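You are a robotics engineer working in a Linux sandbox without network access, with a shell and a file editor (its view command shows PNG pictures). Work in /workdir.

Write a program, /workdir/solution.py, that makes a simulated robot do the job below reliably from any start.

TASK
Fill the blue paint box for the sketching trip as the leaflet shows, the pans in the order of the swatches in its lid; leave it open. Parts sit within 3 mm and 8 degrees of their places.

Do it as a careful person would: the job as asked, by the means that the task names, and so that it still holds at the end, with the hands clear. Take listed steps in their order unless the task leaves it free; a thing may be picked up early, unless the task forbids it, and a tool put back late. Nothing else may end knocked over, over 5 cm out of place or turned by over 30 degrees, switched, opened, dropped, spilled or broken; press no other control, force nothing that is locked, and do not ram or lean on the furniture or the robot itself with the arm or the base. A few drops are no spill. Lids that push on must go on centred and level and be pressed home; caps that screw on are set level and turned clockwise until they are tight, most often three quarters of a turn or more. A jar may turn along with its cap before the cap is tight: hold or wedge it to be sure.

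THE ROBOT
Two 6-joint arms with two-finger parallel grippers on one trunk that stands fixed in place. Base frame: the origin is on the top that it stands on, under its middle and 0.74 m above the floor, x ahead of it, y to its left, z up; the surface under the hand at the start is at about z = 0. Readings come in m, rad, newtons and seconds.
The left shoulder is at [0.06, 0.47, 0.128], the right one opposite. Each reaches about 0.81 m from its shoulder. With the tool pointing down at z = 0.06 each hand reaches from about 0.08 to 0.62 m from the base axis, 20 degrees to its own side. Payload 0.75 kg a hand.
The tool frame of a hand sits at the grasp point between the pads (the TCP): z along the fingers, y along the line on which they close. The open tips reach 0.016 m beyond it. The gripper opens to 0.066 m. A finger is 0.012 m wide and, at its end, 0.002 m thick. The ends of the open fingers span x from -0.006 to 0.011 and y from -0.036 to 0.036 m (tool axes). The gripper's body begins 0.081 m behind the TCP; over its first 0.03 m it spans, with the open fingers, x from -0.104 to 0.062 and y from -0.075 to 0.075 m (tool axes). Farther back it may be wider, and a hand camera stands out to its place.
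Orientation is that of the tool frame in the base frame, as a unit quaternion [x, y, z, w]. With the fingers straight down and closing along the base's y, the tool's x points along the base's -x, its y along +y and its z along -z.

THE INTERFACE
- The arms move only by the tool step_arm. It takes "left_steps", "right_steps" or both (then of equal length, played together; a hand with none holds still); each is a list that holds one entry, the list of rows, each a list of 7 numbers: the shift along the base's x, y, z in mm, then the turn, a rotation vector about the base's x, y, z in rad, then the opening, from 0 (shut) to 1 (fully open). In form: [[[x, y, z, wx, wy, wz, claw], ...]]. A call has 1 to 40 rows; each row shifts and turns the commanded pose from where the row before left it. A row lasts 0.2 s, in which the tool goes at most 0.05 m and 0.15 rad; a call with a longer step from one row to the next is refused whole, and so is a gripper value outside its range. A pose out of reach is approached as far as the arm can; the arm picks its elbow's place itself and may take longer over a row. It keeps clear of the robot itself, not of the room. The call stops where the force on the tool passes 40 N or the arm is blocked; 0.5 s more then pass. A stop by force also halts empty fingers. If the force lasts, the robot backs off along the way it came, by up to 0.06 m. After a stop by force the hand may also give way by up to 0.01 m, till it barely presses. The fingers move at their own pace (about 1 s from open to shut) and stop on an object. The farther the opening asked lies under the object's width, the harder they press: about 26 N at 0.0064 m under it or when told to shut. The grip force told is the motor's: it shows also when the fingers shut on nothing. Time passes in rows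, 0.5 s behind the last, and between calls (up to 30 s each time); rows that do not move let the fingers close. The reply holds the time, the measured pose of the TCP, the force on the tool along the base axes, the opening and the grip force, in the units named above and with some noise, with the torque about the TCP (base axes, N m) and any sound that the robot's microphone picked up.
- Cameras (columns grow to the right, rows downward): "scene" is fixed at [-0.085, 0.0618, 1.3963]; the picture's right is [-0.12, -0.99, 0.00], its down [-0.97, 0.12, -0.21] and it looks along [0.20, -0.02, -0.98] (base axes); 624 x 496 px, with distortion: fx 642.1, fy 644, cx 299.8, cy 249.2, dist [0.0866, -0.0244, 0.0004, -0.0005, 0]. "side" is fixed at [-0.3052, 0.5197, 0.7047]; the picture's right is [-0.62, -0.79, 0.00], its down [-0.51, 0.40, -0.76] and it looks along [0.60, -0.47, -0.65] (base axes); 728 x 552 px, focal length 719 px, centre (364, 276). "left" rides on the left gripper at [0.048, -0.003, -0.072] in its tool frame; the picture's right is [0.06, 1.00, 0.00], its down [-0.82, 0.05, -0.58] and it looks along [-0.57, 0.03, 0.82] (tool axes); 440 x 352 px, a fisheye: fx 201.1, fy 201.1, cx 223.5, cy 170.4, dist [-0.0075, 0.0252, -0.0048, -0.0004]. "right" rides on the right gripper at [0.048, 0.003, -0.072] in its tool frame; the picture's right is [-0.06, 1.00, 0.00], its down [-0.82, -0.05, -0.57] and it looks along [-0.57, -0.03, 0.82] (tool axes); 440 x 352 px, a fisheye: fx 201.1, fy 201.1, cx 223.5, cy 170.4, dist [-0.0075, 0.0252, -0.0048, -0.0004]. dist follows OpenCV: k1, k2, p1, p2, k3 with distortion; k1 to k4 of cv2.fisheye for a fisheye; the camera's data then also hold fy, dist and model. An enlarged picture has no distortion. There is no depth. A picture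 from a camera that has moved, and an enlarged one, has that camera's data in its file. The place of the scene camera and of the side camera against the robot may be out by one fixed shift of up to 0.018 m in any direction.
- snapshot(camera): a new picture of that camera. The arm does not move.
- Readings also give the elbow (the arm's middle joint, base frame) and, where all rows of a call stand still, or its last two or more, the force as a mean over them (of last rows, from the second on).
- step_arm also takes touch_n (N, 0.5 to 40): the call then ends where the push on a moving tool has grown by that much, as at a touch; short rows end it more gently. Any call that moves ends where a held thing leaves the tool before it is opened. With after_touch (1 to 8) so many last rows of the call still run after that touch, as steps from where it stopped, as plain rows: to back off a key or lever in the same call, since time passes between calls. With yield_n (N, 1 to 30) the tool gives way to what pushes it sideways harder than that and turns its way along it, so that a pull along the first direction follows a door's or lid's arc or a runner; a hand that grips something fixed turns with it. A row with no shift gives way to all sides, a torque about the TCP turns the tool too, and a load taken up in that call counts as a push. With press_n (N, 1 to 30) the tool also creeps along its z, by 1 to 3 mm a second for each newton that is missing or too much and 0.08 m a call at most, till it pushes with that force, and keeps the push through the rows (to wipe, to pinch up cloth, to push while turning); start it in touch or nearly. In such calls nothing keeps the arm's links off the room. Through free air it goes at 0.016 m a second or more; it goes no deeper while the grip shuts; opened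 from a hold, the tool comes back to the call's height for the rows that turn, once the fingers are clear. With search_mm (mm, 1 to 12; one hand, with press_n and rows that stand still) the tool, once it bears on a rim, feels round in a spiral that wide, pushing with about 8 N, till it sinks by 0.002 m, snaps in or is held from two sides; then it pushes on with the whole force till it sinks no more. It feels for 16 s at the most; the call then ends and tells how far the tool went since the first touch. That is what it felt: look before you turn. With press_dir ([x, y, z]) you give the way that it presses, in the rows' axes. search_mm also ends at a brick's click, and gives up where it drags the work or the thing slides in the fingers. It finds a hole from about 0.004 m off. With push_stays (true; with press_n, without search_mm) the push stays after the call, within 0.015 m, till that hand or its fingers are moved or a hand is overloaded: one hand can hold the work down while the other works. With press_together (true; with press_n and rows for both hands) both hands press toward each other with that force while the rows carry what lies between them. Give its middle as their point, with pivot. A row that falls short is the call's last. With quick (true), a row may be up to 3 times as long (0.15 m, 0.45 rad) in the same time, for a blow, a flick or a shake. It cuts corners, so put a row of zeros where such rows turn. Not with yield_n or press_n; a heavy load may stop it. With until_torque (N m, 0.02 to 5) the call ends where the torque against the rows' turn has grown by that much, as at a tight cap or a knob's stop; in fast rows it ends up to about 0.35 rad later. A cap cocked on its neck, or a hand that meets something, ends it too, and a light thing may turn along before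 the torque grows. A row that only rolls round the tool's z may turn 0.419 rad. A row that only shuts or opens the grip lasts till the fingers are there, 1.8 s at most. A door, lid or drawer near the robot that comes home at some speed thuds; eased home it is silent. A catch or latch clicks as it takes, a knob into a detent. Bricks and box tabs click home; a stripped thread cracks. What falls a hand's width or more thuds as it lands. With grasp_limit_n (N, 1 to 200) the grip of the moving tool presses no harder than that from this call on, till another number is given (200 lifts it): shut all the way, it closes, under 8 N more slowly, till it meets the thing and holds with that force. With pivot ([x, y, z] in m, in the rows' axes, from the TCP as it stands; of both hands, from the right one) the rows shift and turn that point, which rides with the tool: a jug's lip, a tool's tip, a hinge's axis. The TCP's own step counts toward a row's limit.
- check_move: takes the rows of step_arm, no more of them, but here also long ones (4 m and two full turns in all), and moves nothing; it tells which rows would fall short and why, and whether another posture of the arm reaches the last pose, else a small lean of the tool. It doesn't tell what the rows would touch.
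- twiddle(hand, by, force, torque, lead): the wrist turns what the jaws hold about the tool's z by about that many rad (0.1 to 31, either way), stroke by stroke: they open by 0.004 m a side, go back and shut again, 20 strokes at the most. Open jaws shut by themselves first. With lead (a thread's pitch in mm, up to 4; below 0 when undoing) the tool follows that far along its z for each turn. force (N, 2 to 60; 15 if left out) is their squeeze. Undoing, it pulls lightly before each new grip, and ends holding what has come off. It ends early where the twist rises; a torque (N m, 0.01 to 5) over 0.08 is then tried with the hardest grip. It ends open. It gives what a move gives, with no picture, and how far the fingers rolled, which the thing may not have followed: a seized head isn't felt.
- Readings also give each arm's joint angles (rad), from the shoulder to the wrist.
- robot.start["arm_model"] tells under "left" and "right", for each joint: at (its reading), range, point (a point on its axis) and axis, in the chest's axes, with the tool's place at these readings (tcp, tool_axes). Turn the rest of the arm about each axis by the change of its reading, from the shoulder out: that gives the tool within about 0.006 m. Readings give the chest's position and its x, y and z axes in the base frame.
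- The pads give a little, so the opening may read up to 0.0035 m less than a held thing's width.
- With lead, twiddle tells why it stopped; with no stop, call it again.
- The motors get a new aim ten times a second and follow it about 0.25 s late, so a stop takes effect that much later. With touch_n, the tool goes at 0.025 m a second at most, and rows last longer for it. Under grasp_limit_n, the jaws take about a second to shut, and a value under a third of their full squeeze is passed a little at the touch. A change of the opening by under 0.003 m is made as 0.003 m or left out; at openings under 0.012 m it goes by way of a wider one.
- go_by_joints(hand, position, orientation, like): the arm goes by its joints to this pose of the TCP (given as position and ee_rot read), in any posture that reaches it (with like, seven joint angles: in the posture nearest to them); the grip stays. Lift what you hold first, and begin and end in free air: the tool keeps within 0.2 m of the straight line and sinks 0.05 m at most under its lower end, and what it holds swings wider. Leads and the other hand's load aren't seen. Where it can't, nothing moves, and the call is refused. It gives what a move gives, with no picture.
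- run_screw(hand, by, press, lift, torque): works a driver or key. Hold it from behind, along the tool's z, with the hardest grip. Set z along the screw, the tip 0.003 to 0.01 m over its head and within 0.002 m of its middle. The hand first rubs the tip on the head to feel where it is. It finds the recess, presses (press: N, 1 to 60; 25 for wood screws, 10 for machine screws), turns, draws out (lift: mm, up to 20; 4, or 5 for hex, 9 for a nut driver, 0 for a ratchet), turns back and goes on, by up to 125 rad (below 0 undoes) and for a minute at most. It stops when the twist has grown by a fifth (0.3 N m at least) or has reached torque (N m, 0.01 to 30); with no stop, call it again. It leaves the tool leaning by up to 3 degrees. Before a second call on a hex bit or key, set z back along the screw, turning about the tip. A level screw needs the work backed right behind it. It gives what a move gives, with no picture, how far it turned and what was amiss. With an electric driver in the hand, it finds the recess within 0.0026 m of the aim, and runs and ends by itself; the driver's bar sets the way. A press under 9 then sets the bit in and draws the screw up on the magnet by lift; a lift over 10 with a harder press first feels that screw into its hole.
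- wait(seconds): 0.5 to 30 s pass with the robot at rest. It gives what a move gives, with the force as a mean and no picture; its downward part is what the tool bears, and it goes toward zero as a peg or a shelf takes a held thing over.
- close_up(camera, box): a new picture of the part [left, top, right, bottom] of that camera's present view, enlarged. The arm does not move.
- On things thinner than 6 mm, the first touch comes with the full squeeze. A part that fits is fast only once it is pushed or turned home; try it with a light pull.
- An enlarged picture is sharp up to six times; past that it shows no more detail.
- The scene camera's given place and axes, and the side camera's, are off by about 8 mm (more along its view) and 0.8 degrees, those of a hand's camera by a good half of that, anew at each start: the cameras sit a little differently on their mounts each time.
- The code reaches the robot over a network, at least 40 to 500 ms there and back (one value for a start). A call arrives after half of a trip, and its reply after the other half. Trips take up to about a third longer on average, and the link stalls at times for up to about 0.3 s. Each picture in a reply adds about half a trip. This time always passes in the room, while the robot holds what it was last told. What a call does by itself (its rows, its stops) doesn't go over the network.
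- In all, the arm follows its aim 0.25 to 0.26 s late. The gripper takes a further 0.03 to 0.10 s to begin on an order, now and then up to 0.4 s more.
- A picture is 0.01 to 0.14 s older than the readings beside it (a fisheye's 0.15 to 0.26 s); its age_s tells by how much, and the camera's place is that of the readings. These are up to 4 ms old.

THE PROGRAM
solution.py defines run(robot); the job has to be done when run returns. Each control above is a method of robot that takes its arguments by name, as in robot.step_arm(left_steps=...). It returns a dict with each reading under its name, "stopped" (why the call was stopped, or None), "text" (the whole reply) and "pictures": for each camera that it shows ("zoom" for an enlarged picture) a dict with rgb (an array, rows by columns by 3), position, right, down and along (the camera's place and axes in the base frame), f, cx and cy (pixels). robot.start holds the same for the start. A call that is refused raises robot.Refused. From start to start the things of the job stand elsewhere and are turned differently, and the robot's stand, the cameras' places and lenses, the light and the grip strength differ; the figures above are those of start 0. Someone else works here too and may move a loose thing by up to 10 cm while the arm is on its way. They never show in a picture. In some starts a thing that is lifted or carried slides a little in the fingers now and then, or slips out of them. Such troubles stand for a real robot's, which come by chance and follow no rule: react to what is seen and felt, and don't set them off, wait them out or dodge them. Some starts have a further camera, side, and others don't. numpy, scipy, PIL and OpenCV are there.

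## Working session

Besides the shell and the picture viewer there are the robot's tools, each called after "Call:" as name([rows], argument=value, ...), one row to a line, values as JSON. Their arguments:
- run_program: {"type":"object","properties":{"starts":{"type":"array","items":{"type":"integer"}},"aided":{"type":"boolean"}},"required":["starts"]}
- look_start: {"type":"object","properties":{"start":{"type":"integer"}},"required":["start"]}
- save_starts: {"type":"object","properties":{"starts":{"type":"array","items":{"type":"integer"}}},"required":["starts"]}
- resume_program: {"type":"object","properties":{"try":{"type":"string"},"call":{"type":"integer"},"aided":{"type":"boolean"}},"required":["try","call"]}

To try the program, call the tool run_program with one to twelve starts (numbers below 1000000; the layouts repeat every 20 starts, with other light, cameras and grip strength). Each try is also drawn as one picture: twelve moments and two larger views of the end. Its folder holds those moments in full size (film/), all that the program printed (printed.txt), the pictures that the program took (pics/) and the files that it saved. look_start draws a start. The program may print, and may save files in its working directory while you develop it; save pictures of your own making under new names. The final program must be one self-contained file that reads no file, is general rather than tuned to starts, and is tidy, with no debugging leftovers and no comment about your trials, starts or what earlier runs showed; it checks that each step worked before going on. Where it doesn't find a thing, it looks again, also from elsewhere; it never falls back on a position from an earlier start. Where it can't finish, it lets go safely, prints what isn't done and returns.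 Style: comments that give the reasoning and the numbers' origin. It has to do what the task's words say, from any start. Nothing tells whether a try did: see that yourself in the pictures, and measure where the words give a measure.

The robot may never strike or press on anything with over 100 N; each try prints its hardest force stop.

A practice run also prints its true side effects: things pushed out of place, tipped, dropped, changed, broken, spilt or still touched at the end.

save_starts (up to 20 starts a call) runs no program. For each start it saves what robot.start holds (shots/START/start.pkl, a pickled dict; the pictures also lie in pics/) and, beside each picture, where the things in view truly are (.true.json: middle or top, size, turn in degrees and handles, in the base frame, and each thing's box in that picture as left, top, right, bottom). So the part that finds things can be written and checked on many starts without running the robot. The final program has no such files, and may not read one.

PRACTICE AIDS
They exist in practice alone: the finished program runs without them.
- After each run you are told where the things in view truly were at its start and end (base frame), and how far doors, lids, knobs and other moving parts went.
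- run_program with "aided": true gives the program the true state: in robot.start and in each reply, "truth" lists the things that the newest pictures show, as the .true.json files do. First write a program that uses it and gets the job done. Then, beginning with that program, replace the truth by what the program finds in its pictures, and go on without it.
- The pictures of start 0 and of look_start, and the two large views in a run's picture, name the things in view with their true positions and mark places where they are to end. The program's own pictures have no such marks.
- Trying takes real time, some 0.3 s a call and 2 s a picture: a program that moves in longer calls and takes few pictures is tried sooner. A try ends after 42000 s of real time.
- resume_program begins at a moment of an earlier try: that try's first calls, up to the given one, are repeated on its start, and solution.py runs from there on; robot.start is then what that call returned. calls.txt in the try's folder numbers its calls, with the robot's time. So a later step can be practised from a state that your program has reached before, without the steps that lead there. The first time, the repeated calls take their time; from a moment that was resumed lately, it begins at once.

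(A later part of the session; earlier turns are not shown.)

View /workdir/dev/sc0.png

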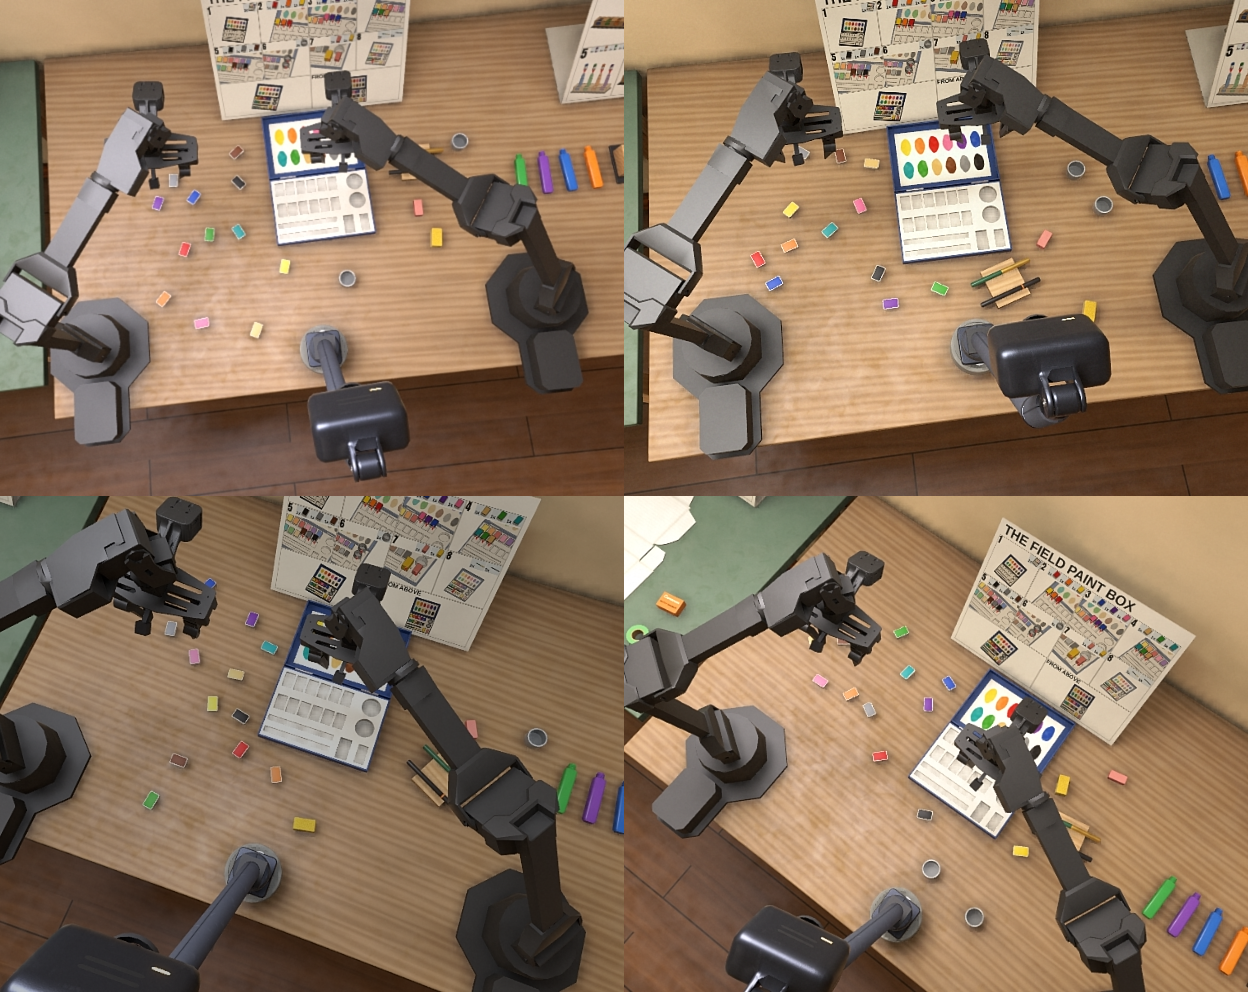

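View /workdir/dev/sc1.png

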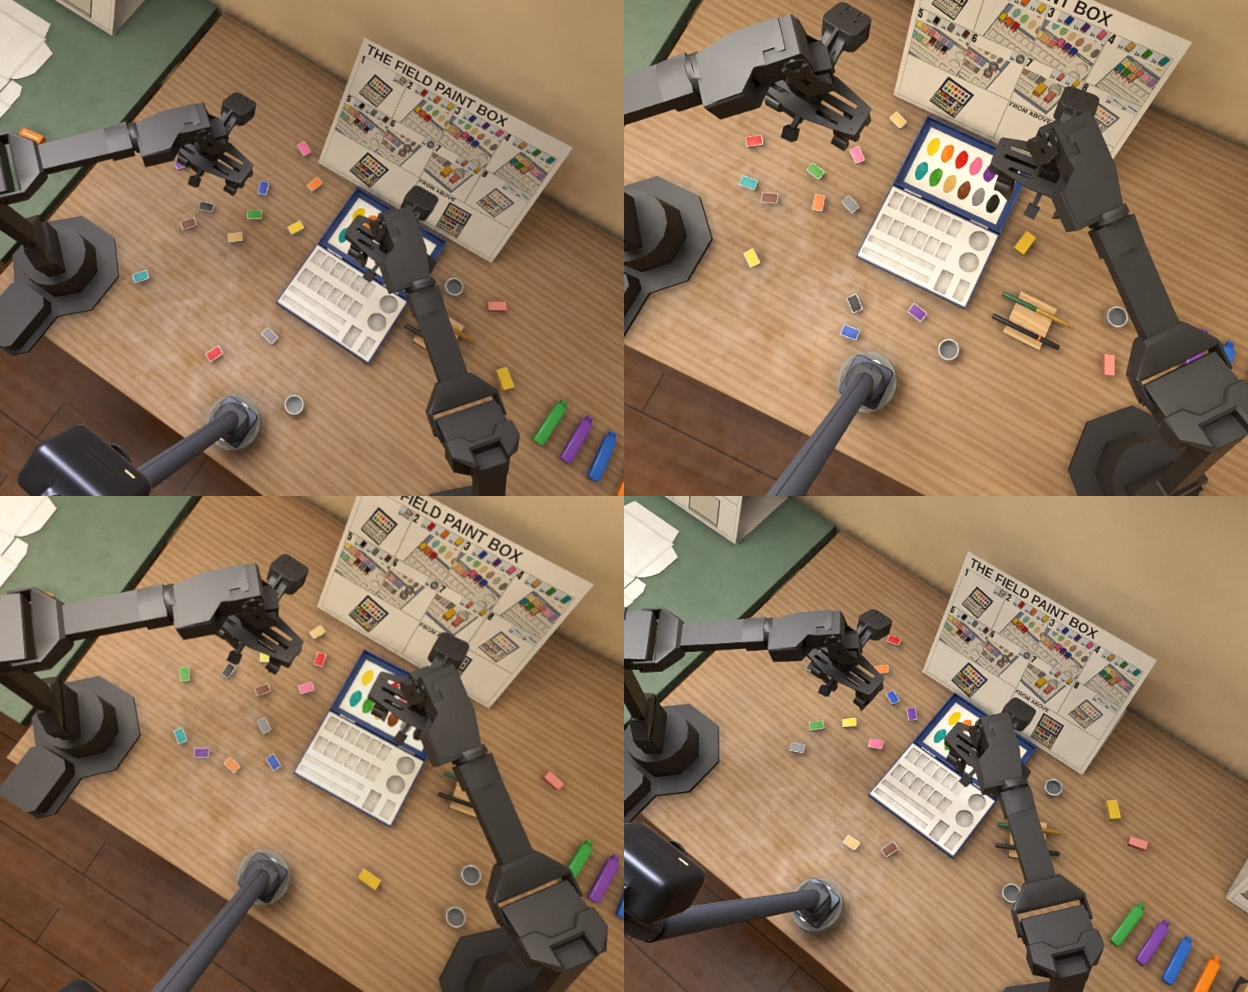

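View /workdir/dev/sc2.png

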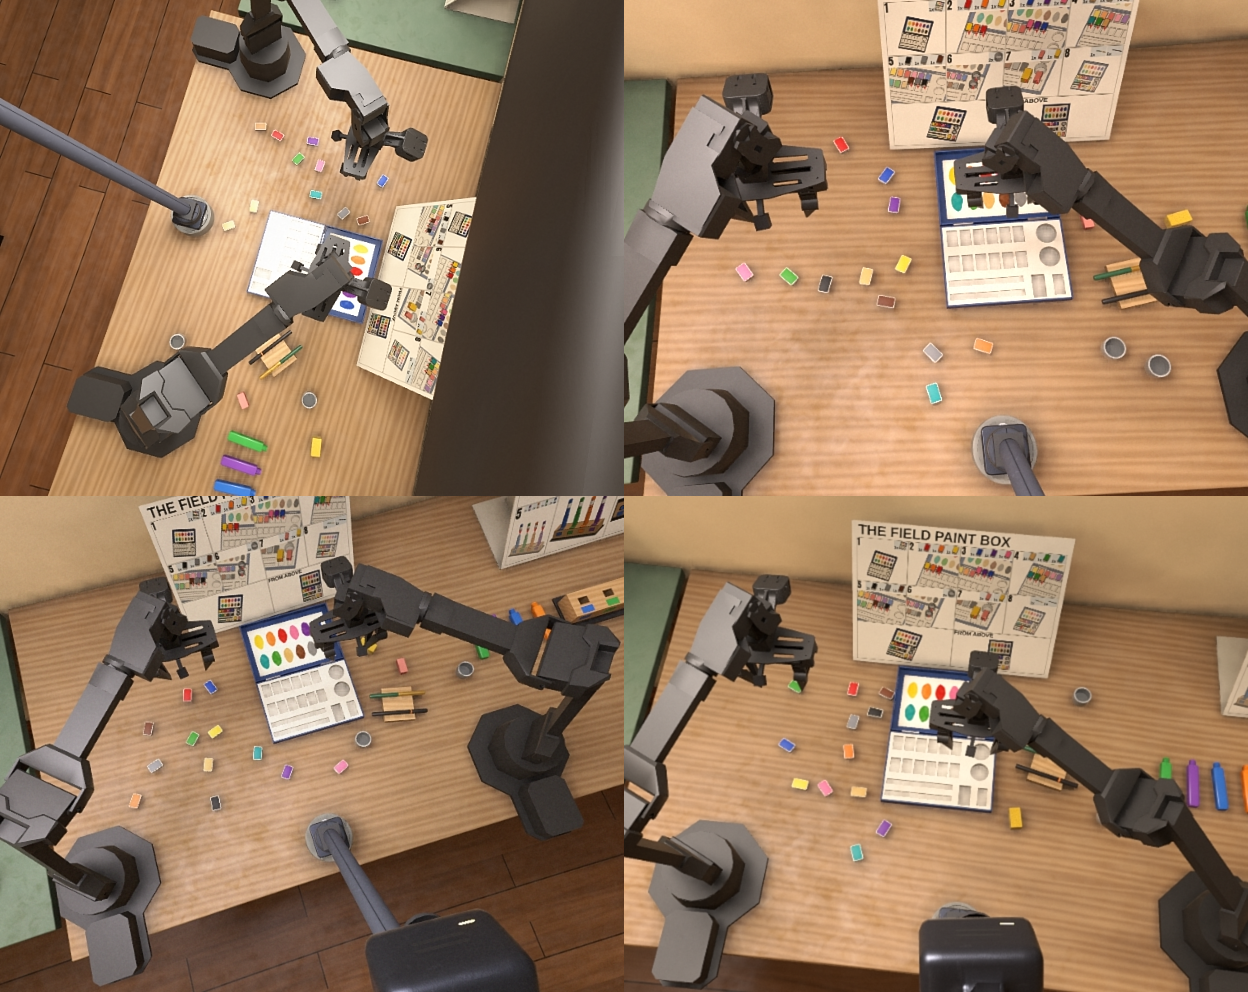

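View /workdir/dev/sc3.png

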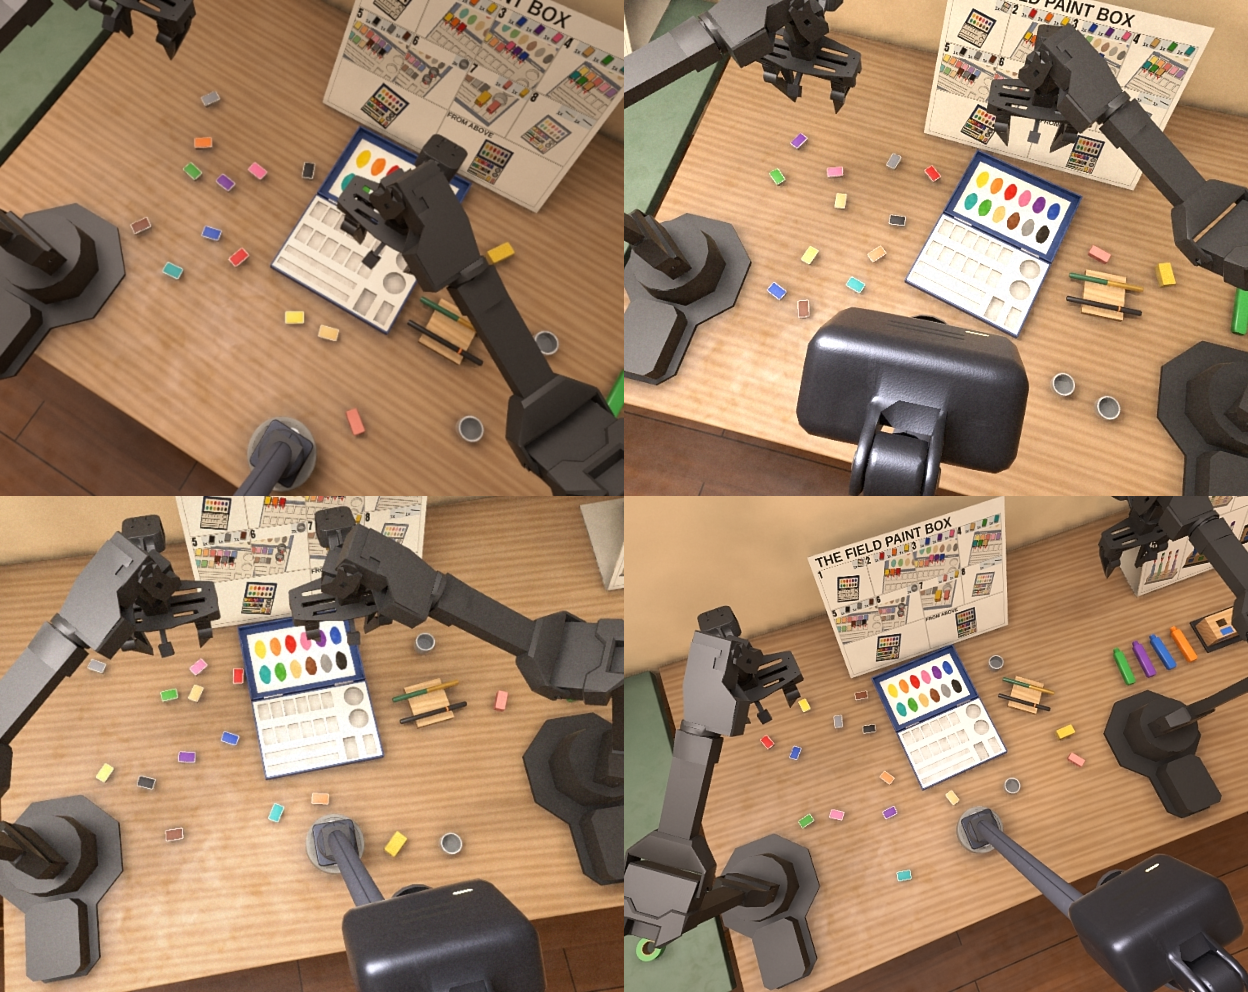

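View /workdir/dev/sc4.png

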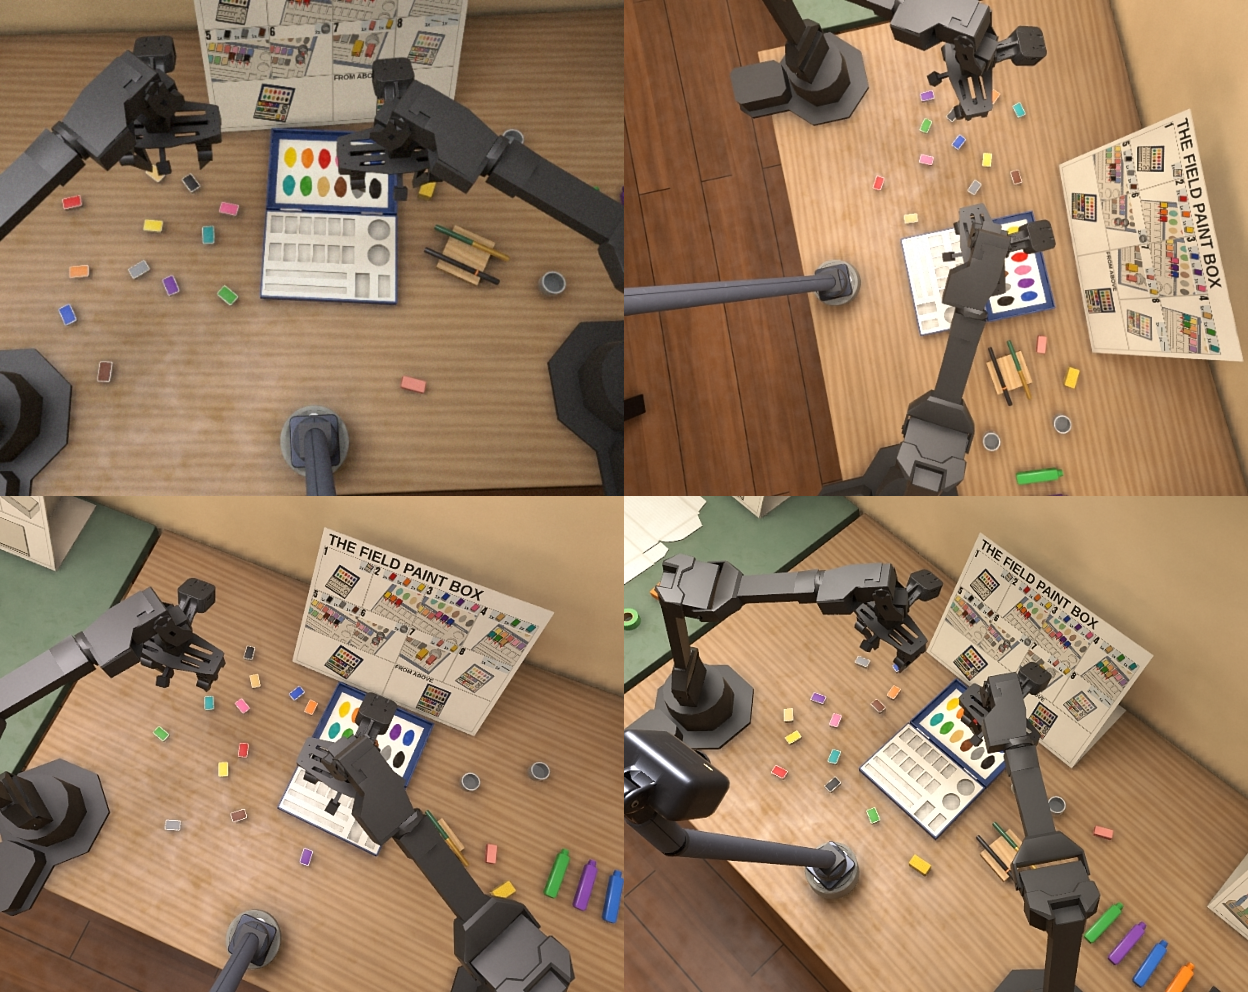

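```bash
cd /workdir && python3 -c "
import json,glob
for i in range(20):
    th={}
    for f in glob.glob(f'shots/{i}/pics/*.true.json'):
        for t in json.load(open(f))['things']:
            th[(t['name'],tuple(t['centre']))]=t
    print('==',i,len(th))
    print('; '.join(f\"{t['name'].replace('large ','').replace(' paint pan','')} {t['centre'][0]:.2f},{t['centre'][1]:.2f}\"+(f\" z{t['centre'][2]} {t['size']} y{t['yaw']}\" if 'pan' not in t['name'] else '') for t in th.values()))
    print(set((tuple(t['size']),t['tilt'],t['centre'][2]) for t in th.values() if 'pan' in t['name']))
"
```

```text
== 0 16
blue paint box 0.31,-0.04 z0.008 [0.22, 0.15, 0.016] y-89.0; yellow 0.19,0.06; orange 0.15,0.33; red 0.25,0.28; pink 0.09,0.25; purple 0.36,0.33; blue 0.37,0.25; teal 0.28,0.16; green 0.28,0.22; beige 0.06,0.14; brown 0.46,0.14; grey 0.41,0.29; black 0.39,0.15; little water cup 0.15,-0.07 z0.011 [0.036, 0.036, 0.022] y39.0; little water cup 0.43,-0.36 z0.011 [0.036, 0.036, 0.022] y175.0; blotting block 0.22,-0.28 z0.01 [0.022, 0.04, 0.02] y-99.0
{((0.019, 0.03, 0.012), 0, 0.006)}
== 1 16
blue paint box 0.26,0.01 z0.008 [0.22, 0.15, 0.016] y-90.0; yellow 0.33,0.33; orange 0.25,0.34; red 0.23,0.41; pink 0.32,0.19; purple 0.11,0.15; blue 0.18,0.38; teal 0.27,0.26; green 0.12,0.05; beige 0.41,0.16; brown 0.43,0.22; grey 0.45,0.30; black 0.17,0.17; little water cup 0.25,-0.30 z0.011 [0.036, 0.036, 0.022] y44.0; little water cup 0.34,-0.26 z0.011 [0.036, 0.036, 0.022] y-120.0; blotting block 0.04,-0.23 z0.01 [0.022, 0.04, 0.02] y-108.0
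{((0.019, 0.03, 0.012), 0, 0.006)}
== 2 16
blue paint box 0.32,-0.02 z0.008 [0.22, 0.15, 0.016] y-90.0; yellow 0.27,0.19; orange 0.18,0.03; red 0.21,0.11; pink 0.35,0.26; purple 0.47,0.18; blue 0.51,0.29; teal 0.42,0.13; green 0.06,0.23; beige 0.35,0.17; brown 0.15,0.21; grey 0.39,0.33; black 0.27,0.13; little water cup 0.41,-0.41 z0.011 [0.036, 0.036, 0.022] y-87.0; little water cup 0.41,-0.18 z0.011 [0.036, 0.036, 0.022] y-97.0; blotting block 0.11,-0.06 z0.01 [0.022, 0.04, 0.02] y-169.0
{((0.019, 0.03, 0.012), 0, 0.006)}
== 3 16
blue paint box 0.31,0.04 z0.008 [0.22, 0.15, 0.016] y-89.0; yellow 0.25,-0.12; orange 0.31,0.36; red 0.23,0.23; pink 0.29,0.43; purple 0.39,0.21; blue 0.46,0.21; teal 0.42,0.29; green 0.49,0.37; beige 0.36,0.51; brown 0.40,0.45; grey 0.30,0.31; black 0.19,0.07; little water cup 0.09,-0.12 z0.011 [0.036, 0.036, 0.022] y-71.0; little water cup 0.11,-0.00 z0.011 [0.036, 0.036, 0.022] y38.0; blotting block 0.41,-0.12 z0.01 [0.022, 0.04, 0.02] y-69.0
{((0.019, 0.03, 0.012), 0, 0.006)}
== 4 16
blue paint box 0.31,-0.04 z0.008 [0.22, 0.15, 0.016] y-90.0; yellow 0.39,0.13; orange 0.49,0.15; red 0.08,0.11; pink 0.55,0.21; purple 0.38,0.41; blue 0.43,0.23; teal 0.13,0.33; green 0.37,0.22; beige 0.30,0.22; brown 0.27,0.32; grey 0.17,0.04; black 0.32,0.31; little water cup 0.46,-0.21 z0.011 [0.036, 0.036, 0.022] y-51.0; little water cup 0.09,-0.07 z0.011 [0.036, 0.036, 0.022] y-86.0; blotting block 0.36,-0.38 z0.01 [0.022, 0.04, 0.02] y-40.0
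{((0.019, 0.03, 0.012), 0, 0.006)}
== 5 16
blue paint box 0.26,0.01 z0.008 [0.22, 0.15, 0.016] y-90.0; yellow 0.10,0.29; orange 0.24,0.23; red 0.30,0.39; pink 0.36,0.20; purple 0.14,-0.03; blue 0.06,0.07; teal 0.22,0.36; green 0.30,0.26; beige 0.46,0.17; brown 0.21,0.31; grey 0.27,0.17; black 0.11,0.08; little water cup 0.29,-0.34 z0.011 [0.036, 0.036, 0.022] y0.0; little water cup 0.11,-0.10 z0.011 [0.036, 0.036, 0.022] y95.0; blotting block 0.34,-0.15 z0.01 [0.022, 0.04, 0.02] y-102.0
{((0.019, 0.03, 0.012), 0, 0.006)}
== 6 16
blue paint box 0.28,-0.05 z0.008 [0.22, 0.15, 0.016] y-88.0; yellow 0.38,0.24; orange 0.15,0.17; red 0.43,0.14; pink 0.37,0.13; purple 0.14,0.24; blue 0.20,0.10; teal 0.14,0.30; green 0.26,0.36; beige 0.48,0.18; brown 0.32,0.21; grey 0.25,0.16; black 0.31,0.29; little water cup 0.21,-0.33 z0.011 [0.036, 0.036, 0.022] y94.0; little water cup 0.13,-0.34 z0.011 [0.036, 0.036, 0.022] y81.0; blotting block 0.10,-0.17 z0.01 [0.022, 0.04, 0.02] y-3.0
{((0.019, 0.03, 0.012), 0, 0.006)}
== 7 16
blue paint box 0.31,-0.04 z0.008 [0.22, 0.15, 0.016] y-90.0; yellow 0.34,0.21; orange 0.49,0.24; red 0.56,0.26; pink 0.34,0.13; purple 0.44,0.11; blue 0.45,0.17; teal 0.46,0.30; green 0.29,0.26; beige 0.14,0.03; brown 0.17,-0.04; grey 0.23,0.26; black 0.40,0.37; little water cup 0.25,-0.28 z0.011 [0.036, 0.036, 0.022] y17.0; little water cup 0.48,-0.23 z0.011 [0.036, 0.036, 0.022] y113.0; blotting block 0.52,-0.35 z0.01 [0.022, 0.04, 0.02] y-48.0
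{((0.019, 0.03, 0.012), 0, 0.006)}
== 8 16
blue paint box 0.26,-0.04 z0.008 [0.22, 0.15, 0.016] y-90.0; yellow 0.14,0.07; orange 0.10,0.28; red 0.15,0.27; pink 0.28,0.22; purple 0.24,0.28; blue 0.45,0.22; teal 0.29,0.14; green 0.22,0.22; beige 0.09,0.00; brown 0.43,0.11; grey 0.37,0.11; black 0.40,0.27; little water cup 0.06,-0.31 z0.011 [0.036, 0.036, 0.022] y173.0; little water cup 0.41,-0.36 z0.011 [0.036, 0.036, 0.022] y118.0; blotting block 0.45,-0.46 z0.01 [0.022, 0.04, 0.02] y-171.0
{((0.019, 0.03, 0.012), 0, 0.006)}
== 9 16
blue paint box 0.31,-0.04 z0.008 [0.22, 0.15, 0.016] y-90.0; yellow 0.32,0.14; orange 0.17,0.01; red 0.57,0.25; pink 0.33,0.42; purple 0.44,0.15; blue 0.50,0.16; teal 0.09,0.10; green 0.31,0.34; beige 0.30,0.21; brown 0.25,0.17; grey 0.16,0.10; black 0.29,0.28; little water cup 0.11,-0.27 z0.011 [0.036, 0.036, 0.022] y76.0; little water cup 0.15,-0.20 z0.011 [0.036, 0.036, 0.022] y106.0; blotting block 0.37,-0.36 z0.01 [0.022, 0.04, 0.02] y13.0
{((0.019, 0.03, 0.012), 0, 0.006)}
== 10 16
blue paint box 0.31,-0.06 z0.008 [0.22, 0.15, 0.016] y-91.0; yellow 0.30,0.17; orange 0.20,0.38; red 0.41,0.21; pink 0.14,-0.08; purple 0.17,0.04; blue 0.41,0.16; teal 0.23,0.10; green 0.30,0.23; beige 0.23,0.21; brown 0.36,0.32; grey 0.27,0.32; black 0.14,0.21; little water cup 0.27,-0.43 z0.011 [0.036, 0.036, 0.022] y-108.0; little water cup 0.18,-0.14 z0.011 [0.036, 0.036, 0.022] y91.0; blotting block 0.40,-0.23 z0.01 [0.022, 0.04, 0.02] y133.0
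{((0.019, 0.03, 0.012), 0, 0.006)}
== 11 16
blue paint box 0.31,0.06 z0.008 [0.22, 0.15, 0.016] y-90.0; yellow 0.25,0.33; orange 0.33,0.25; red 0.47,0.26; pink 0.25,0.28; purple 0.18,0.16; blue 0.33,0.38; teal 0.13,0.20; green 0.47,0.38; beige 0.25,0.21; brown 0.47,0.19; grey 0.40,0.25; black 0.43,0.21; little water cup 0.51,-0.22 z0.011 [0.036, 0.036, 0.022] y91.0; little water cup 0.25,-0.27 z0.011 [0.036, 0.036, 0.022] y5.0; blotting block 0.23,-0.10 z0.01 [0.022, 0.04, 0.02] y99.0
{((0.019, 0.03, 0.012), 0, 0.006)}
== 12 16
blue paint box 0.31,0.06 z0.008 [0.22, 0.15, 0.016] y-90.0; yellow 0.18,0.09; orange 0.37,0.39; red 0.22,0.22; pink 0.37,0.28; purple 0.32,0.32; blue 0.23,0.28; teal 0.15,0.30; green 0.31,0.38; beige 0.19,0.03; brown 0.18,0.40; grey 0.45,0.43; black 0.42,0.20; little water cup 0.17,-0.22 z0.011 [0.036, 0.036, 0.022] y-42.0; little water cup 0.35,-0.26 z0.011 [0.036, 0.036, 0.022] y94.0; blotting block 0.45,-0.14 z0.01 [0.022, 0.04, 0.02] y57.0
{((0.019, 0.03, 0.012), 0, 0.006)}
== 13 16
blue paint box 0.18,-0.03 z0.008 [0.22, 0.15, 0.016] y-103.0; yellow 0.14,0.27; orange 0.17,0.15; red 0.36,0.10; pink 0.31,0.28; purple 0.36,0.37; blue 0.06,0.30; teal 0.11,0.17; green 0.28,0.38; beige 0.26,0.25; brown 0.04,0.25; grey 0.37,0.17; black 0.25,0.14; little water cup 0.03,-0.21 z0.011 [0.036, 0.036, 0.022] y-7.0; little water cup 0.01,-0.28 z0.011 [0.036, 0.036, 0.022] y127.0; blotting block 0.26,-0.36 z0.01 [0.022, 0.04, 0.02] y110.0
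{((0.019, 0.03, 0.012), 0, 0.006)}
== 14 16
blue paint box 0.21,-0.01 z0.008 [0.22, 0.15, 0.016] y-88.0; yellow 0.19,0.38; orange 0.08,0.01; red 0.34,0.12; pink 0.37,0.20; purple 0.20,0.24; blue 0.22,0.15; teal 0.07,0.09; green 0.32,0.26; beige 0.32,0.21; brown 0.06,0.27; grey 0.40,0.38; black 0.16,0.31; little water cup -0.03,-0.20 z0.011 [0.036, 0.036, 0.022] y-71.0; little water cup 0.35,-0.24 z0.011 [0.036, 0.036, 0.022] y-71.0; blotting block -0.02,-0.11 z0.01 [0.022, 0.04, 0.02] y43.0
{((0.019, 0.03, 0.012), 0, 0.006)}
== 15 16
blue paint box 0.21,-0.02 z0.008 [0.22, 0.15, 0.016] y-87.0; yellow 0.42,0.27; orange 0.19,0.15; red 0.37,0.38; pink 0.15,0.28; purple 0.11,0.17; blue 0.32,0.33; teal -0.03,0.19; green 0.16,0.35; beige 0.09,0.03; brown 0.40,0.14; grey 0.36,0.21; black 0.31,0.15; little water cup 0.36,-0.20 z0.011 [0.036, 0.036, 0.022] y-171.0; little water cup 0.06,-0.11 z0.011 [0.036, 0.036, 0.022] y131.0; blotting block 0.14,-0.28 z0.01 [0.022, 0.04, 0.02] y2.0
{((0.019, 0.03, 0.012), 0, 0.006)}
== 16 16
blue paint box 0.29,-0.04 z0.008 [0.22, 0.15, 0.016] y-95.0; yellow 0.36,0.25; orange 0.28,0.37; red 0.40,0.39; pink 0.38,0.12; purple 0.25,0.22; blue 0.21,0.38; teal 0.34,0.16; green 0.23,0.13; beige 0.45,0.25; brown 0.12,0.32; grey 0.28,0.27; black 0.43,0.19; little water cup 0.48,-0.37 z0.011 [0.036, 0.036, 0.022] y162.0; little water cup 0.22,-0.39 z0.011 [0.036, 0.036, 0.022] y60.0; blotting block 0.40,-0.21 z0.01 [0.022, 0.04, 0.02] y68.0
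{((0.019, 0.03, 0.012), 0, 0.006)}
== 17 16
blue paint box 0.23,-0.04 z0.008 [0.22, 0.15, 0.016] y-91.0; yellow 0.39,0.20; orange 0.43,0.34; red 0.14,0.20; pink 0.26,0.23; purple 0.29,0.38; blue 0.34,0.25; teal 0.48,0.29; green 0.27,0.31; beige 0.19,0.11; brown 0.44,0.14; grey 0.35,0.14; black 0.34,0.32; little water cup 0.26,-0.40 z0.011 [0.036, 0.036, 0.022] y-106.0; little water cup 0.41,-0.39 z0.011 [0.036, 0.036, 0.022] y171.0; blotting block 0.45,-0.31 z0.01 [0.022, 0.04, 0.02] y149.0
{((0.019, 0.03, 0.012), 0, 0.006)}
== 18 16
blue paint box 0.31,-0.05 z0.008 [0.22, 0.15, 0.016] y-93.0; yellow 0.27,0.19; orange 0.47,0.08; red 0.32,0.17; pink 0.41,0.22; purple 0.17,-0.03; blue 0.48,0.12; teal 0.39,0.28; green 0.29,0.35; beige 0.47,0.21; brown 0.20,0.12; grey 0.13,0.24; black 0.53,0.25; little water cup 0.52,-0.40 z0.011 [0.036, 0.036, 0.022] y63.0; little water cup 0.44,-0.28 z0.011 [0.036, 0.036, 0.022] y-161.0; blotting block 0.26,-0.40 z0.01 [0.022, 0.04, 0.02] y-126.0
{((0.019, 0.03, 0.012), 0, 0.006)}
== 19 16
blue paint box 0.26,0.01 z0.008 [0.22, 0.15, 0.016] y-90.0; yellow 0.14,0.27; orange 0.37,0.20; red 0.07,0.23; pink 0.23,0.24; purple 0.24,0.30; blue 0.43,0.23; teal 0.17,0.18; green 0.14,0.03; beige 0.17,0.32; brown 0.32,0.20; grey 0.38,0.30; black 0.12,0.13; little water cup 0.39,-0.15 z0.011 [0.036, 0.036, 0.022] y-176.0; little water cup 0.41,-0.23 z0.011 [0.036, 0.036, 0.022] y54.0; blotting block 0.12,-0.11 z0.01 [0.022, 0.04, 0.02] y-171.0
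{((0.019, 0.03, 0.012), 0, 0.006)}
```

```bash
cd /workdir && cat > solution.py <<'EOF'
import numpy as np
from PIL import Image
def run(robot):
    s=robot.start
    r=robot.step_arm(left_steps=[[[-15,20,0,0,0,0,1]]*8], right_steps=[[[-10,-35,5,0,0,0,1]]*8])
    print(r['text'])
    print(list(r['pictures']))
    for c in ('scene','side'):
        r=robot.snapshot(camera=c)
        Image.fromarray(r['pictures'][c]['rgb']).save(f'my_{c}.png')
    print(r['text'])
    boxes=[[170,0,420,200],[170,20,300,125],[270,10,400,115],[170,100,300,205],[280,90,410,195],[250,170,500,350]]
    for i,b in enumerate(boxes):
        r=robot.close_up(camera='side',box=b)
        print({k:v for k,v in r['pictures']['zoom'].items() if k!='rgb'}, r['pictures']['zoom']['rgb'].shape, r['time'])
        Image.fromarray(r['pictures']['zoom']['rgb']).save(f'z{i}.png')
    boxes=[[200,0,420,130],[250,100,400,260],[370,110,500,260]]
    for i,b in enumerate(boxes):
        r=robot.close_up(camera='scene',box=b)
        print({k:v for k,v in r['pictures']['zoom'].items() if k!='rgb'}, r['pictures']['zoom']['rgb'].shape, r['time'])
        Image.fromarray(r['pictures']['zoom']['rgb']).save(f'zs{i}.png')
EOF
```

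```text
(no output)
```

Call:
run_program(starts=[0], aided=true)

```text
start 0: the program crashed; ended at 4 s after 4 calls; force stops 0; side effects: none; picture: runs/002_start0/film.png
truly, at the start (base frame, m): blue paint box middle [0.314, -0.035, 0.008], turned -89.0 degrees; large yellow paint pan middle [0.189, 0.063, 0.006], turned 73.0 degrees; large orange paint pan middle [0.147, 0.331, 0.006], turned 47.0 degrees; large red paint pan middle [0.251, 0.278, 0.006], turned 68.0 degrees; large pink paint pan middle [0.086, 0.253, 0.006], turned -174.0 degrees; large purple paint pan middle [0.363, 0.329, 0.006], turned 67.0 degrees; large blue paint pan middle [0.369, 0.249, 0.006], turned -129.0 degrees; large teal paint pan middle [0.278, 0.156, 0.006], turned 117.0 degrees; large green paint pan middle [0.279, 0.22, 0.006], turned 80.0 degrees; large beige paint pan middle [0.058, 0.138, 0.006], turned 64.0 degrees; large brown paint pan middle [0.464, 0.144, 0.006], turned -142.0 degrees; large grey paint pan middle [0.413, 0.291, 0.006], turned -94.0 degrees; large black paint pan middle [0.392, 0.146, 0.006], turned 129.0 degrees; little water cup middle [0.146, -0.07, 0.011], turned 39.0 degrees; little water cup middle [0.43, -0.363, 0.011], turned 175.0 degrees; blotting block middle [0.216, -0.277, 0.01], turned -99.0 degrees
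truly, at the end (base frame, m): blue paint box middle [0.314, -0.035, 0.008], turned -89.0 degrees; large yellow paint pan middle [0.189, 0.063, 0.006], turned 73.0 degrees; large orange paint pan middle [0.147, 0.331, 0.006], turned 47.0 degrees; large red paint pan middle [0.251, 0.278, 0.006], turned 68.0 degrees; large pink paint pan middle [0.086, 0.253, 0.006], turned -174.0 degrees; large purple paint pan middle [0.363, 0.329, 0.006], turned 67.0 degrees; large blue paint pan middle [0.369, 0.249, 0.006], turned -129.0 degrees; large teal paint pan middle [0.278, 0.156, 0.006], turned 117.0 degrees; large green paint pan middle [0.279, 0.22, 0.006], turned 80.0 degrees; large beige paint pan middle [0.058, 0.138, 0.006], turned 64.0 degrees; large brown paint pan middle [0.464, 0.144, 0.006], turned -142.0 degrees; large grey paint pan middle [0.413, 0.291, 0.006], turned -94.0 degrees; large black paint pan middle [0.392, 0.146, 0.006], turned 129.0 degrees; little water cup middle [0.146, -0.07, 0.011], turned 39.0 degrees; little water cup middle [0.43, -0.363, 0.011], turned 175.0 degrees; blotting block middle [0.216, -0.277, 0.01], turned -99.0 degrees
time: 2.3
left_position: [0.2074, 0.4205, 0.2972]
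left_ee_rot: [0.002, 1.0, -0.001, 0.0]
left_wrist_force: [5.0, -1.8, 4.7]
left_moment: [-0.2, -0.25, -0.02]
left_gripper_width: 0.0659
left_grasp_force: 0.0
left_joint angles: [0.321, -0.635, 0.0, 1.895, 0.002, 1.883, 0.316]
left_elbow: [-0.064, 0.5109, 0.4049]
right_position: [0.2682, -0.3483, 0.279]
right_ee_rot: [-0.002, 1.0, -0.002, -0.004]
right_wrist_force: [7.0, 3.8, 4.9]
right_moment: [0.04, -0.3, -0.03]
right_gripper_width: 0.0659
right_grasp_force: 0.1
right_joint angles: [0.527, -0.37, 0.0, 1.775, 0.002, 1.747, 0.522]
right_elbow: [0.0141, -0.4972, 0.4291]
left joints allow a turn about the tool's z of: [3.316, -2.618]
right joints allow a turn about the tool's z of: [2.443, -3.491]
chest position: [-0.0, 0.0001, 0.128]
chest axes: [[1.0, 0.0, 0.0], [0.0, 1.0, 0.0], [0.0, 0.0, 1.0]]
[]
taken
Traceback (most recent call last):
  File "solution.py", line 15, in run
    print({k:v for k,v in r['pictures']['zoom'].items() if k!='rgb'}, r['pictures']['zoom']['rgb'].shape, r['time'])
                                                                                                          ~^^^^^^^^
KeyError: 'time'
```

```bash
cd /workdir && sed -i "s/, r\['time'\])/, list(r), r['text'])/" solution.py && ls -R runs/002_start0 && cat runs/002_start0/calls.txt
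```

```text
runs/002_start0:
calls.txt
film
film.png
my_scene.png
my_side.png
pics
printed.txt
solution.py

runs/002_start0/film:
00_0s.png
01_0s.png
02_0s.png
03_3s.png
04_3s.png
05_3s.png
06_3s.png
07_3s.png
08_3s.png
09_4s.png
10_4s.png
11_4s.png

runs/002_start0/pics:
000_left.json
000_left.png
000_right.json
000_right.png
000_scene.json
000_scene.png
000_side.json
000_side.png
002_scene.json
002_scene.png
003_side.json
003_side.png
004_zoom.json
004_zoom.png
1 2.3 s step_arm
2 2.7 s snapshot
3 3.3 s snapshot
4 4.0 s close_up
```

Call:
run_program(starts=[0], aided=true)

```text
start 0: the program ran to its end; ended at 10 s after 12 calls; force stops 0; side effects: none; picture: runs/003_start0/film.png
truly, at the start (base frame, m): blue paint box middle [0.314, -0.035, 0.008], turned -89.0 degrees; large yellow paint pan middle [0.189, 0.063, 0.006], turned 73.0 degrees; large orange paint pan middle [0.147, 0.331, 0.006], turned 47.0 degrees; large red paint pan middle [0.251, 0.278, 0.006], turned 68.0 degrees; large pink paint pan middle [0.086, 0.253, 0.006], turned -174.0 degrees; large purple paint pan middle [0.363, 0.329, 0.006], turned 67.0 degrees; large blue paint pan middle [0.369, 0.249, 0.006], turned -129.0 degrees; large teal paint pan middle [0.278, 0.156, 0.006], turned 117.0 degrees; large green paint pan middle [0.279, 0.22, 0.006], turned 80.0 degrees; large beige paint pan middle [0.058, 0.138, 0.006], turned 64.0 degrees; large brown paint pan middle [0.464, 0.144, 0.006], turned -142.0 degrees; large grey paint pan middle [0.413, 0.291, 0.006], turned -94.0 degrees; large black paint pan middle [0.392, 0.146, 0.006], turned 129.0 degrees; little water cup middle [0.146, -0.07, 0.011], turned 39.0 degrees; little water cup middle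 [0.43, -0.363, 0.011], turned 175.0 degrees; blotting block middle [0.216, -0.277, 0.01], turned -99.0 degrees
truly, at the end (base frame, m): blue paint box middle [0.314, -0.035, 0.008], turned -89.0 degrees; large yellow paint pan middle [0.189, 0.063, 0.006], turned 73.0 degrees; large orange paint pan middle [0.147, 0.331, 0.006], turned 47.0 degrees; large red paint pan middle [0.251, 0.278, 0.006], turned 68.0 degrees; large pink paint pan middle [0.086, 0.253, 0.006], turned -174.0 degrees; large purple paint pan middle [0.363, 0.329, 0.006], turned 67.0 degrees; large blue paint pan middle [0.369, 0.249, 0.006], turned -129.0 degrees; large teal paint pan middle [0.278, 0.156, 0.006], turned 117.0 degrees; large green paint pan middle [0.279, 0.22, 0.006], turned 80.0 degrees; large beige paint pan middle [0.058, 0.138, 0.006], turned 64.0 degrees; large brown paint pan middle [0.464, 0.144, 0.006], turned -142.0 degrees; large grey paint pan middle [0.413, 0.291, 0.006], turned -94.0 degrees; large black paint pan middle [0.392, 0.146, 0.006], turned 129.0 degrees; little water cup middle [0.146, -0.07, 0.011], turned 39.0 degrees; little water cup middle [0.43, -0.363, 0.011], turned 175.0 degrees; blotting block middle [0.216, -0.277, 0.01], turned -99.0 degrees
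8.4, 'age_s': 0.036} (552, 728, 3) ['stopped', 'text', '5.26 times; it has an f, cx and cy of its own', 'truth', 'pictures'] 5.26 times; it has an f, cx and cy of its own
{'position': array([-0.3052,  0.5197,  0.7047]), 'right': array([-0.6188, -0.7856,  0.    ]), 'down': array([-0.5085,  0.4005, -0.7622]), 'along': array([ 0.5988, -0.4717, -0.6473]), 'f': 3782.1, 'cx': 1042.2, 'cy': 925.3, 'age_s': 0.05} (552, 728, 3) ['stopped', 'text', '5.26 times; it has an f, cx and cy of its own', 'truth', 'pictures'] 5.26 times; it has an f, cx and cy of its own
{'position': array([-0.3052,  0.5197,  0.7047]), 'right': array([-0.6188, -0.7856,  0.    ]), 'down': array([-0.5085,  0.4005, -0.7622]), 'along': array([ 0.5988, -0.4717, -0.6473]), 'f': 3782.1, 'cx': 463.9, 'cy': 977.8, 'age_s': 0.044} (552, 728, 3) ['stopped', 'text', '5.26 times; it has an f, cx and cy of its own', 'truth', 'pictures'] 5.26 times; it has an f, cx and cy of its own
{'position': array([-0.3052,  0.5197,  0.7047]), 'right': array([-0.6188, -0.7856,  0.    ]), 'down': array([-0.5085,  0.4005, -0.7622]), 'along': array([ 0.5988, -0.4717, -0.6473]), 'f': 2094.9, 'cx': 332.0, 'cy': 322.6, 'age_s': 0.088} (552, 728, 3) ['stopped', 'text', '2.91 times; it has an f, cx and cy of its own', 'truth', 'pictures'] 2.91 times; it has an f, cx and cy of its own
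{'position': array([-0.085 ,  0.0618,  1.3963]), 'right': array([-0.1208, -0.9927,  0.    ]), 'down': array([-0.9713,  0.1182, -0.2065]), 'along': array([ 0.205 , -0.0249, -0.9784]), 'f': 1830.9, 'cx': 283.0, 'cy': 723.4, 'age_s': 0.073} (497, 624, 3) ['stopped', 'text', '2.85 times; it has an f, cx and cy of its own', 'truth', 'pictures'] 2.85 times; it has an f, cx and cy of its own
{'position': array([-0.085 ,  0.0618,  1.3963]), 'right': array([-0.1208, -0.9927,  0.    ]), 'down': array([-0.9713,  0.1182, -0.2065]), 'along': array([ 0.205 , -0.0249, -0.9784]), 'f': 2007.9, 'cx': 233.3, 'cy': 463.0, 'age_s': 0.067} (497, 624, 3) ['stopped', 'text', '3.13 times; it has an f, cx and cy of its own', 'truth', 'pictures'] 3.13 times; it has an f, cx and cy of its own
{'position': array([-0.085 ,  0.0618,  1.3963]), 'right': array([-0.1208, -0.9927,  0.    ]), 'down': array([-0.9713,  0.1182, -0.2065]), 'along': array([ 0.205 , -0.0249, -0.9784]), 'f': 2141.7, 'cx': -136.0, 'cy': 460.7, 'age_s': 0.097} (497, 624, 3) ['stopped', 'text', '3.34 times; it has an f, cx and cy of its own', 'truth', 'pictures'] 3.34 times; it has an f, cx and cy of its own
```

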